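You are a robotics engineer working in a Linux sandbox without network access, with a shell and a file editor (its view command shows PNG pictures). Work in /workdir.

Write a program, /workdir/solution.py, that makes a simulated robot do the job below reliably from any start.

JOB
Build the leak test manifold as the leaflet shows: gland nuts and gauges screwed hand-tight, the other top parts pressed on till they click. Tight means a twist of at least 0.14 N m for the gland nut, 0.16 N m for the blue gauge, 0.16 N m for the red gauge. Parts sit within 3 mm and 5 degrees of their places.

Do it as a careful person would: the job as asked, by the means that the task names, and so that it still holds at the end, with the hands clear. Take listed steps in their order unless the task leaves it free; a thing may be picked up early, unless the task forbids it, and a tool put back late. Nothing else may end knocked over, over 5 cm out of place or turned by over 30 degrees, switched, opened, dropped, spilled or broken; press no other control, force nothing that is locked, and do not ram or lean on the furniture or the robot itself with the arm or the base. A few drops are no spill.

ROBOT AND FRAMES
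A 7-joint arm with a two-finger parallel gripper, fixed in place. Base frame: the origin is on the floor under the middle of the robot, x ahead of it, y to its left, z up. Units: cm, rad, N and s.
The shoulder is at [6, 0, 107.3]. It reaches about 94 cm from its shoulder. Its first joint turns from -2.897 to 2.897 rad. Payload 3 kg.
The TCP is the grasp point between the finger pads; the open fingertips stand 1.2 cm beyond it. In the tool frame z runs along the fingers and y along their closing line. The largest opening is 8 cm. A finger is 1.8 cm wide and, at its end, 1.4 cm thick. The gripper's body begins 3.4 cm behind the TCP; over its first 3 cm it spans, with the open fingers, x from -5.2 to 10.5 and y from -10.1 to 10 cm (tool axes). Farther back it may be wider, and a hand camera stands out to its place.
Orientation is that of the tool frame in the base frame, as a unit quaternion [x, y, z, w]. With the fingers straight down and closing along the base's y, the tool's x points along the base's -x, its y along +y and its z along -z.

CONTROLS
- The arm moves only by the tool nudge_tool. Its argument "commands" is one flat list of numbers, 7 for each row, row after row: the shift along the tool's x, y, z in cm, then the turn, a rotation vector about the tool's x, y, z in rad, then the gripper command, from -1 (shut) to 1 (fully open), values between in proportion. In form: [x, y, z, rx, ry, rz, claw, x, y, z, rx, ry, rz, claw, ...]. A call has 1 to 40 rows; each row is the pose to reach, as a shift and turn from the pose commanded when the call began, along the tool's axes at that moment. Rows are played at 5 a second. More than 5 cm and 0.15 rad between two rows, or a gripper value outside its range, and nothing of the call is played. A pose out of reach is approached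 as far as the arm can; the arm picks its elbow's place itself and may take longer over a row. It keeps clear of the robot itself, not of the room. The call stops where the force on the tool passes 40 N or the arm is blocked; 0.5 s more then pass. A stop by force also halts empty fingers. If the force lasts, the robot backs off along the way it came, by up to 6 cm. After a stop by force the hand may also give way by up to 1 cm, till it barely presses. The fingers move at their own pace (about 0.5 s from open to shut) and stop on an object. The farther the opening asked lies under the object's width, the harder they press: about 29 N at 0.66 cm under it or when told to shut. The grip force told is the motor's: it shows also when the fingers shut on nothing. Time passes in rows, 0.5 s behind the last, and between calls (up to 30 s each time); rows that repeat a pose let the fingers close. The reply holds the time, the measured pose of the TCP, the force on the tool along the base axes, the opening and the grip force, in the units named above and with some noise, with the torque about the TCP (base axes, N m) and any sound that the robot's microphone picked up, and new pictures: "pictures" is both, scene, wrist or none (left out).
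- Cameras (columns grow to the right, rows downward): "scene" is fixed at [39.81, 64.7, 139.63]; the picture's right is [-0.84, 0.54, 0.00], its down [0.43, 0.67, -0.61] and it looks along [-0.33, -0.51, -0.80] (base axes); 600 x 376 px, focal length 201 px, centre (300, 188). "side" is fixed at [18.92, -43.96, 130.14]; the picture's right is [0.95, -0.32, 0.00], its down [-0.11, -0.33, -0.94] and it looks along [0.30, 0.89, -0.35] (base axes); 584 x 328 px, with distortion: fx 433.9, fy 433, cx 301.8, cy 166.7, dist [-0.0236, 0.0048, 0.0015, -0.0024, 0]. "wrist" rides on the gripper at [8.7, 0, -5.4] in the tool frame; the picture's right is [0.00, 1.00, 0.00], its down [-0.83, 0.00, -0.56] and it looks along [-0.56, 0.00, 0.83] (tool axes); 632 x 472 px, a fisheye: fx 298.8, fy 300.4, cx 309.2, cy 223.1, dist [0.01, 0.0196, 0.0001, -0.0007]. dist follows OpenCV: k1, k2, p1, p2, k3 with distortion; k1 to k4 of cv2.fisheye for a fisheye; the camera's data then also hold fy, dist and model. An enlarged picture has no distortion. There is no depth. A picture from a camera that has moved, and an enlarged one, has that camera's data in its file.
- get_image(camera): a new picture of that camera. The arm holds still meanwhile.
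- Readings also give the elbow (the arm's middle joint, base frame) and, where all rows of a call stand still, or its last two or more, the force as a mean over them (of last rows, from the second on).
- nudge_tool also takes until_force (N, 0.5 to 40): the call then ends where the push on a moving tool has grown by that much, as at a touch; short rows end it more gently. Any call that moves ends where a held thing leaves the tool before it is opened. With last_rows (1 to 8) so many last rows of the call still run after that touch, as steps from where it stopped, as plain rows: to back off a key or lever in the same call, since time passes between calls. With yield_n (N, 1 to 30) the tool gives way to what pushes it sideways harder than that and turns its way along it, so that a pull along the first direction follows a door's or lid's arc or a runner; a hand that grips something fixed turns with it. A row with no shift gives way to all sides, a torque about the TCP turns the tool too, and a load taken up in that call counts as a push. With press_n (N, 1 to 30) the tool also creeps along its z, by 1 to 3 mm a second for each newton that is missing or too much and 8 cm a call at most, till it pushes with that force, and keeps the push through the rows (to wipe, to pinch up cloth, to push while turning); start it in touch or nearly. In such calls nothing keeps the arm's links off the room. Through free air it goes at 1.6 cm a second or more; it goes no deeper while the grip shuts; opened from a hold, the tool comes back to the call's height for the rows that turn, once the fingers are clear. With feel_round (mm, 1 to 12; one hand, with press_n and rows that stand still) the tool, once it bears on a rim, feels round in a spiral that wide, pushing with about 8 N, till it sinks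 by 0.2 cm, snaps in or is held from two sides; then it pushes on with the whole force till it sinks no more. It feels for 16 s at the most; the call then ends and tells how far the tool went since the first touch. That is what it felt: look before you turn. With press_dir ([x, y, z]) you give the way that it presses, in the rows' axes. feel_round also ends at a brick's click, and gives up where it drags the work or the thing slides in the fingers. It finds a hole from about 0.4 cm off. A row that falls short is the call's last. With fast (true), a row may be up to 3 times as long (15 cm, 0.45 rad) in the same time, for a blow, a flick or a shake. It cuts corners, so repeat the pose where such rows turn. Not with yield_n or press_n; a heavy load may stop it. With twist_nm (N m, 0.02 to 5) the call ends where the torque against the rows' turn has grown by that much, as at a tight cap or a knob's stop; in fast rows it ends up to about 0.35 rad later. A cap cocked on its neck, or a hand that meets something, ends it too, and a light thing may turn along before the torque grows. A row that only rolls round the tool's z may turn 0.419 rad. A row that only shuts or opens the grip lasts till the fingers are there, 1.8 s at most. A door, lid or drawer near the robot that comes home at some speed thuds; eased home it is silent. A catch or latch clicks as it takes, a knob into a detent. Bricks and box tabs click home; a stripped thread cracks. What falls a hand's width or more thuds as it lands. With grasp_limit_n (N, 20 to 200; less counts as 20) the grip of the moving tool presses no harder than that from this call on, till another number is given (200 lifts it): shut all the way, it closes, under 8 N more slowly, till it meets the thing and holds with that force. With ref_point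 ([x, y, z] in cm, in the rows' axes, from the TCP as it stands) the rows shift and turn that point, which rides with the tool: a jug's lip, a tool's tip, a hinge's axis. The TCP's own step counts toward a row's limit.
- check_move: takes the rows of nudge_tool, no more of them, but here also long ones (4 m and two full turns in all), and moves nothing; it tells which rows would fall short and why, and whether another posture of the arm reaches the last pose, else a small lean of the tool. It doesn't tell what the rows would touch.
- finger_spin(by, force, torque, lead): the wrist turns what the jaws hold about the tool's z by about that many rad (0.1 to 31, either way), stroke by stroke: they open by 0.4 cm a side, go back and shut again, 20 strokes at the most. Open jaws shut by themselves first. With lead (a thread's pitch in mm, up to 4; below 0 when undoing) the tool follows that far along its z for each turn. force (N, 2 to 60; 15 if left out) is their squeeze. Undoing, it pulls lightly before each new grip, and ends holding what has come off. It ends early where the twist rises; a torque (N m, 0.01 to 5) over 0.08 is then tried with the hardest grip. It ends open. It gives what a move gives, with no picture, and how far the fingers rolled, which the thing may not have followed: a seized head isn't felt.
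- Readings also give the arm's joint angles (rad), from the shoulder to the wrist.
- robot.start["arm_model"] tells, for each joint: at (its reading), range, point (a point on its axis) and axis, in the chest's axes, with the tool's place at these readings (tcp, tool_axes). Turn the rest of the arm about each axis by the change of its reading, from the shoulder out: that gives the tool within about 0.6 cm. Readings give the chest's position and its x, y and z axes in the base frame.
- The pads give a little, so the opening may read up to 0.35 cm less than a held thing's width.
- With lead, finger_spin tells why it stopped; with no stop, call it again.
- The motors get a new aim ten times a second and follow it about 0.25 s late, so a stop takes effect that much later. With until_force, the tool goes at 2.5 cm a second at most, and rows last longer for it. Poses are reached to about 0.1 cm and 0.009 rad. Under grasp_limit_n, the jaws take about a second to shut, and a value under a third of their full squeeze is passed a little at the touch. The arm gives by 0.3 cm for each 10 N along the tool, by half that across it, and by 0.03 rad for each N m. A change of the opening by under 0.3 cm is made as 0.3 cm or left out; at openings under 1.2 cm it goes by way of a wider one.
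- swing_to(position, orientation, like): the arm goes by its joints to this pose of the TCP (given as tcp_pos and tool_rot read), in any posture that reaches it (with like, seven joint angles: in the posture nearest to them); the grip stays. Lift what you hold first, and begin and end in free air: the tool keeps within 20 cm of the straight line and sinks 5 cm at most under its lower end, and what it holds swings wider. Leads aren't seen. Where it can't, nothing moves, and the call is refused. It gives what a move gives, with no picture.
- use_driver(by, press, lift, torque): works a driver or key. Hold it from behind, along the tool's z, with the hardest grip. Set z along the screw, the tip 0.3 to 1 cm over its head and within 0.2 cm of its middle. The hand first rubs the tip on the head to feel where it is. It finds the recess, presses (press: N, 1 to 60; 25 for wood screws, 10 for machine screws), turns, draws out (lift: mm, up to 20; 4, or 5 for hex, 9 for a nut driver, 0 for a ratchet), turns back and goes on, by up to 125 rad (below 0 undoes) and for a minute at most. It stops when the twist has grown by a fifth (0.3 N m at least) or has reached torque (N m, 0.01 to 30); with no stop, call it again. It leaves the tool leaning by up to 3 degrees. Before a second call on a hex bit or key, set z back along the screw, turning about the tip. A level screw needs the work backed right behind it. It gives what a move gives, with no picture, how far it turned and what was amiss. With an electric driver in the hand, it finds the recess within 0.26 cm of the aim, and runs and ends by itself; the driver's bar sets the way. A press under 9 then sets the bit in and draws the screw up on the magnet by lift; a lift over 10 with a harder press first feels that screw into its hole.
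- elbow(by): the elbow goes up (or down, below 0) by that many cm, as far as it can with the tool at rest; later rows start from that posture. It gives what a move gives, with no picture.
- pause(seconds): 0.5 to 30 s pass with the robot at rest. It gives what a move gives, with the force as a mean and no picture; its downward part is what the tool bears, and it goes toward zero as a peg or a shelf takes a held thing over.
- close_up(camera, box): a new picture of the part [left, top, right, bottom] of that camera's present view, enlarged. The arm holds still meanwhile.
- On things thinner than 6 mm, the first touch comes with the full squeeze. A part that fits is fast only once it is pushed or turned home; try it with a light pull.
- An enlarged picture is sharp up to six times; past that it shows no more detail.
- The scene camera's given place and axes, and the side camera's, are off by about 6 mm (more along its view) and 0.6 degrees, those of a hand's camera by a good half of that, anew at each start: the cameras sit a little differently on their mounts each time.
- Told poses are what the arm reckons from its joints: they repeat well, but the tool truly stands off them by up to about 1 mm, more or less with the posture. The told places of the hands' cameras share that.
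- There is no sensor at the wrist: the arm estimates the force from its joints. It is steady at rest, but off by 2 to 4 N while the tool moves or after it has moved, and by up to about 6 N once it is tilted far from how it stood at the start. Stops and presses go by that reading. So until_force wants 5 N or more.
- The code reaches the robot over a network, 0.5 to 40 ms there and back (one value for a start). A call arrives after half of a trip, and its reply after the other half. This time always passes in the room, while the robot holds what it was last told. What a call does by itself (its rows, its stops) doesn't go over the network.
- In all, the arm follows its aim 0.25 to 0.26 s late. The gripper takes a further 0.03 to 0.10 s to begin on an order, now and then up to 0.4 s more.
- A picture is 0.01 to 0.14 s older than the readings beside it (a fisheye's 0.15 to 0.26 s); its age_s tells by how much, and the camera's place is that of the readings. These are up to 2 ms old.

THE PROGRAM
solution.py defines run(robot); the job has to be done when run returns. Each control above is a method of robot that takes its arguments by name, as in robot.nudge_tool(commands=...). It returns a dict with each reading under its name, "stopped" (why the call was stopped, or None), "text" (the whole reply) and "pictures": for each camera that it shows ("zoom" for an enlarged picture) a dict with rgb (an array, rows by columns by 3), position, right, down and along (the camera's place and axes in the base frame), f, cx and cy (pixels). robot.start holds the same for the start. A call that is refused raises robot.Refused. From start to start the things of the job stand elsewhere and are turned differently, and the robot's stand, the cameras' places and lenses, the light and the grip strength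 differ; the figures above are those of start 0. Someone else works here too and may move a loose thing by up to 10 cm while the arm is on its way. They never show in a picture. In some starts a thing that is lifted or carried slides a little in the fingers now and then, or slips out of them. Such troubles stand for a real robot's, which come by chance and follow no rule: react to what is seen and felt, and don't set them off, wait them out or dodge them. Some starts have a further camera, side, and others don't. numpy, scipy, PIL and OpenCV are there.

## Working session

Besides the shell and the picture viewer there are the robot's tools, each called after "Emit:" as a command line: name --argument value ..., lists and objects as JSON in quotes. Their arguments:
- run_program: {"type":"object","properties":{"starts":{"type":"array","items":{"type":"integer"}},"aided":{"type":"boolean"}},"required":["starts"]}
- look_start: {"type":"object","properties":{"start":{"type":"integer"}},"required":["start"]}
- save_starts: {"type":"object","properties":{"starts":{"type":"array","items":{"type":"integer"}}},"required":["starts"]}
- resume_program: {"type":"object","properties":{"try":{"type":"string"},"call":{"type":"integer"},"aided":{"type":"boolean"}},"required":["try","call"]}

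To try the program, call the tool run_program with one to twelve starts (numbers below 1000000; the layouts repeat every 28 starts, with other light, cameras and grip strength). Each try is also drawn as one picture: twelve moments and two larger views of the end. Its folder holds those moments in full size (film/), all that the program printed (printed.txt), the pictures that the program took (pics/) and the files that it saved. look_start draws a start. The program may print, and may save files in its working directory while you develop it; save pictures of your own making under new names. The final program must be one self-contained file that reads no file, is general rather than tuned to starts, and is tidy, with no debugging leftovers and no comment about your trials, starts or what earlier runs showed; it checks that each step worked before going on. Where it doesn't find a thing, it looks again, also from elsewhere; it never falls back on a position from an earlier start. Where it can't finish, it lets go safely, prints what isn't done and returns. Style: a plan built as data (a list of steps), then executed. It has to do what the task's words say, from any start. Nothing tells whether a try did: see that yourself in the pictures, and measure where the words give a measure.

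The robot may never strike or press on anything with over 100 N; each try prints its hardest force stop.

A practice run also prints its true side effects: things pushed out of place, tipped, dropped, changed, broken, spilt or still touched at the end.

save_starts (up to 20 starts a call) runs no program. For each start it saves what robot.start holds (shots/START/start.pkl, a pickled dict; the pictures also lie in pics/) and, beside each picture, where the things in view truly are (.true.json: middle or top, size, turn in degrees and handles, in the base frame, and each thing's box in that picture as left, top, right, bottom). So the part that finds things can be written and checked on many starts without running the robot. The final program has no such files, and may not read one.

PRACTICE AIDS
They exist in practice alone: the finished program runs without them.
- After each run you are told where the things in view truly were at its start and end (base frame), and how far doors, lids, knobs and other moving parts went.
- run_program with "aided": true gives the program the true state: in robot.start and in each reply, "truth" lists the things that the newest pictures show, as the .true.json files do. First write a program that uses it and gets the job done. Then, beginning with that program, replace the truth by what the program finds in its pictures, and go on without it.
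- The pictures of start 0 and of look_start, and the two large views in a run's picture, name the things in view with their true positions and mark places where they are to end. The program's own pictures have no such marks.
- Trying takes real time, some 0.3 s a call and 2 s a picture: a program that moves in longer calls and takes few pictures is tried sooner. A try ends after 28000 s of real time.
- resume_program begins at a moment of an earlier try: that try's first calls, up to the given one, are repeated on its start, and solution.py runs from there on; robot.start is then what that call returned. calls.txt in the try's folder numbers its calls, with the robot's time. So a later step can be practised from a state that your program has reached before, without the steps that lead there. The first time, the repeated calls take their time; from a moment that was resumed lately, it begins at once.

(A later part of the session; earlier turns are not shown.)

View /workdir/pics/m.png

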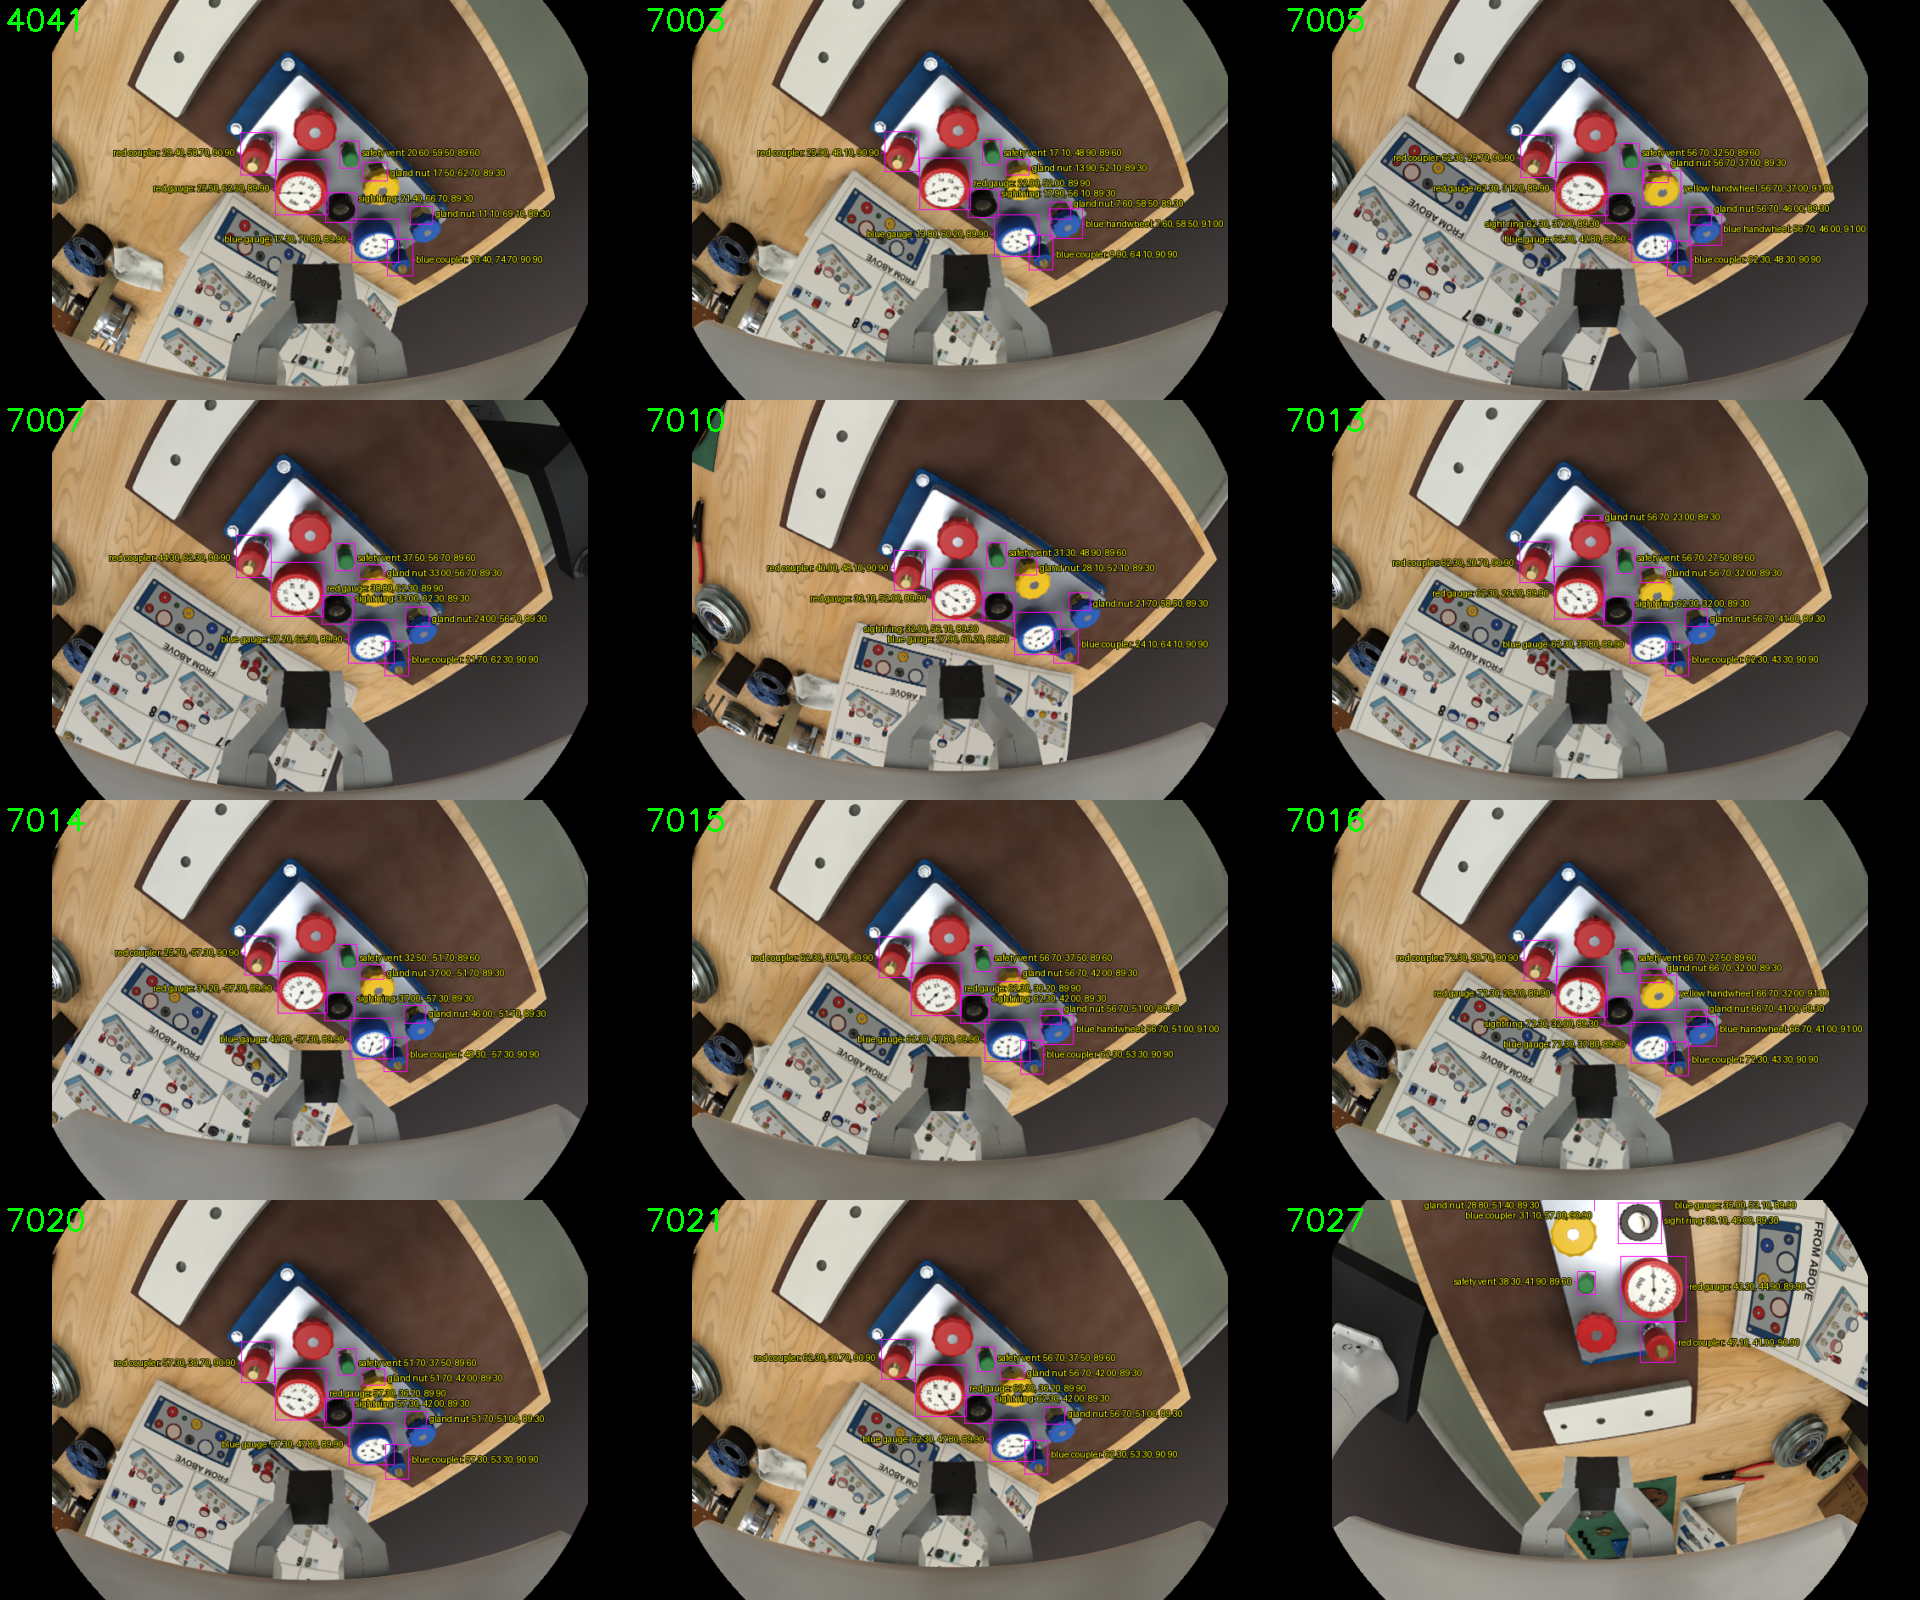

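```bash
cd /workdir && cat dev/ends.py; ls -d */*059* 2>/dev/null | head -20; d=$(ls -d */*059*7027* | head -1); echo $d; ls $d; ls $d/film | tail -5; ls $d/pics | tail -8; tail -15 $d/printed.txt
```

```text
import sys,glob,cv2,os
from m import montage
if os.path.exists('/workdir/pics/m.png'): os.remove('/workdir/pics/m.png')
ims=[]
for d in sorted(glob.glob('/workdir/runs/%s_start*'%sys.argv[1])):
    im=cv2.imread(d+'/film.png')[600:,640:].copy(); cv2.putText(im,d.split('start')[1],(5,30),0,1,(0,255,0),2); ims.append(im[...,::-1])
montage(ims,3,(640,400))
runs/059_start4041
runs/059_start7003
runs/059_start7005
runs/059_start7007
runs/059_start7010
runs/059_start7013
runs/059_start7014
runs/059_start7015
runs/059_start7016
runs/059_start7020
runs/059_start7021
runs/059_start7027
shots/1059
shots/3059
runs/059_start7027
calls.txt
film
film.png
pics
printed.txt
solution.py
07_576s.png
08_821s.png
09_1060s.png
10_1241s.png
11_1411s.png
572_zoom.json
572_zoom.png
600_zoom.json
600_zoom.png
627_zoom.json
627_zoom.png
653_zoom.json
653_zoom.png
Setback: the gauze strainer isn't in place
Setback: the red coupler has slipped out
The manifold is built.
```

View /workdir/runs/059_start7027/film.png

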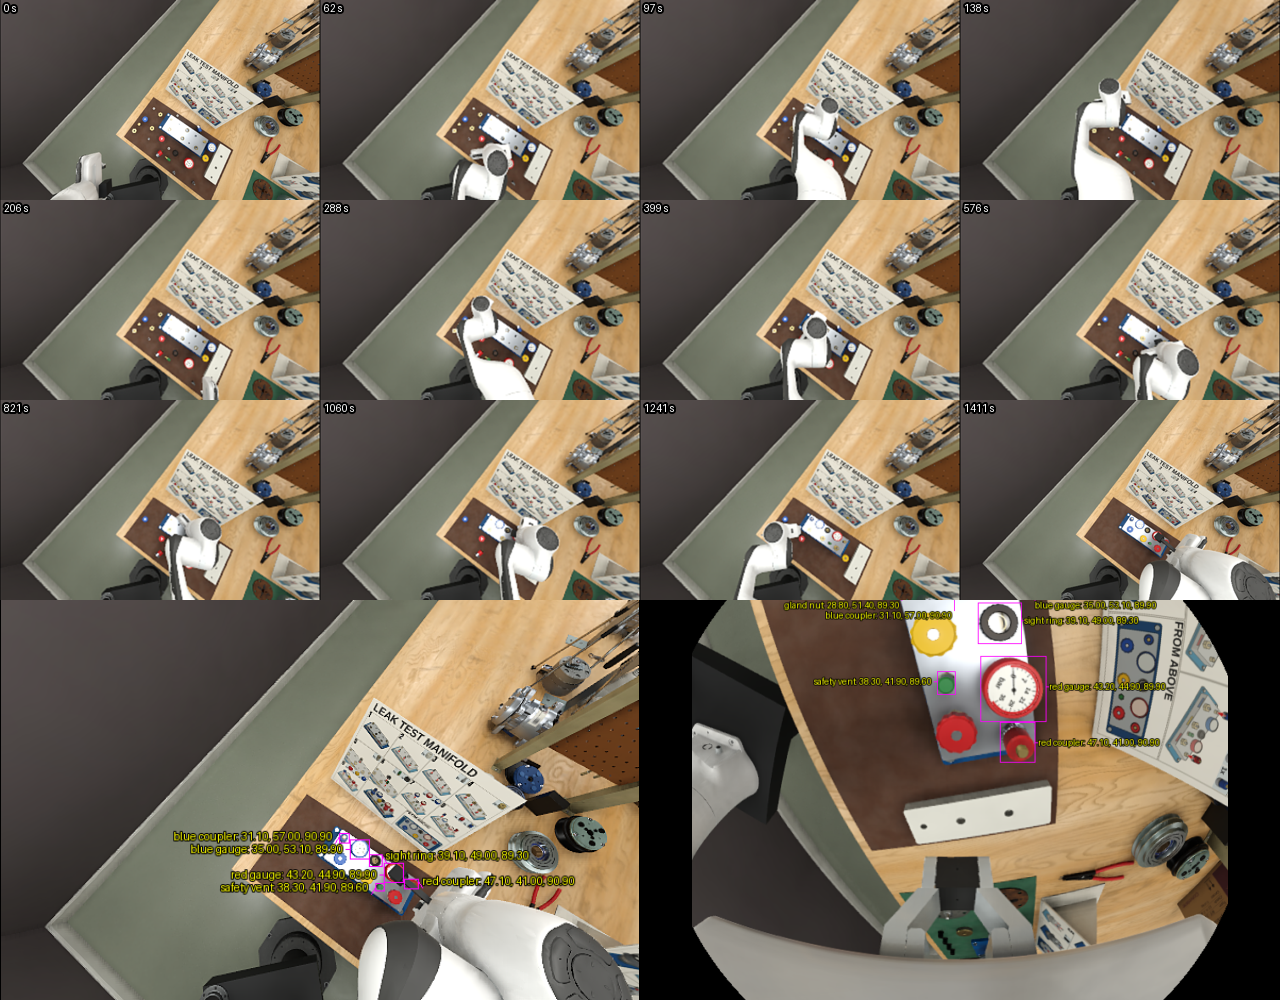

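```bash
cd /workdir && for d in runs/058_start* runs/059_start*; do cmp -s $d/solution.py solution.py && s=same || s=DIFF; echo "$d $s | $(tr '\n' '|' < $d/printed.txt)"; done
```

```text
runs/058_start6022 same | The manifold is built.|
runs/058_start6026 same | The manifold is built.|
runs/058_start6028 same | The manifold is built.|
runs/058_start6031 same | Setback: the gland nut has shifted in the fingers|Setback: the gland nut has slipped out|The manifold is built.|
runs/058_start6032 same | The manifold is built.|
runs/058_start6037 same | The manifold is built.|
runs/058_start6038 same | The manifold is built.|
runs/058_start6042 same | The manifold is built.|
runs/058_start6043 same | The manifold is built.|
runs/058_start6044 same | The manifold is built.|
runs/058_start6045 same | Setback: the fingers have missed the red handwheel|The manifold is built.|
runs/058_start6046 same | The manifold is built.|
runs/059_start4041 same | Setback: the red coupler has slipped out|The manifold is built.|
runs/059_start7003 same | The manifold is built.|
runs/059_start7005 same | Setback: the blue coupler has shifted in the fingers|The manifold is built.|
runs/059_start7007 same | The manifold is built.|
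runs/059_start7010 same | The manifold is built.|
runs/059_start7013 same | Setback: the blue coupler has slipped out|The manifold is built.|
runs/059_start7014 same | The manifold is built.|
runs/059_start7015 same | Setback: the blue gauge has slipped out|The manifold is built.|
runs/059_start7016 same | Setback: the safety vent has slipped out|The manifold is built.|
runs/059_start7020 same | The manifold is built.|
runs/059_start7021 same | Setback: the gland nut has slipped out|The manifold is built.|
runs/059_start7027 same | Setback: the gauze strainer isn't in place|Setback: the red coupler has slipped out|The manifold is built.|
```

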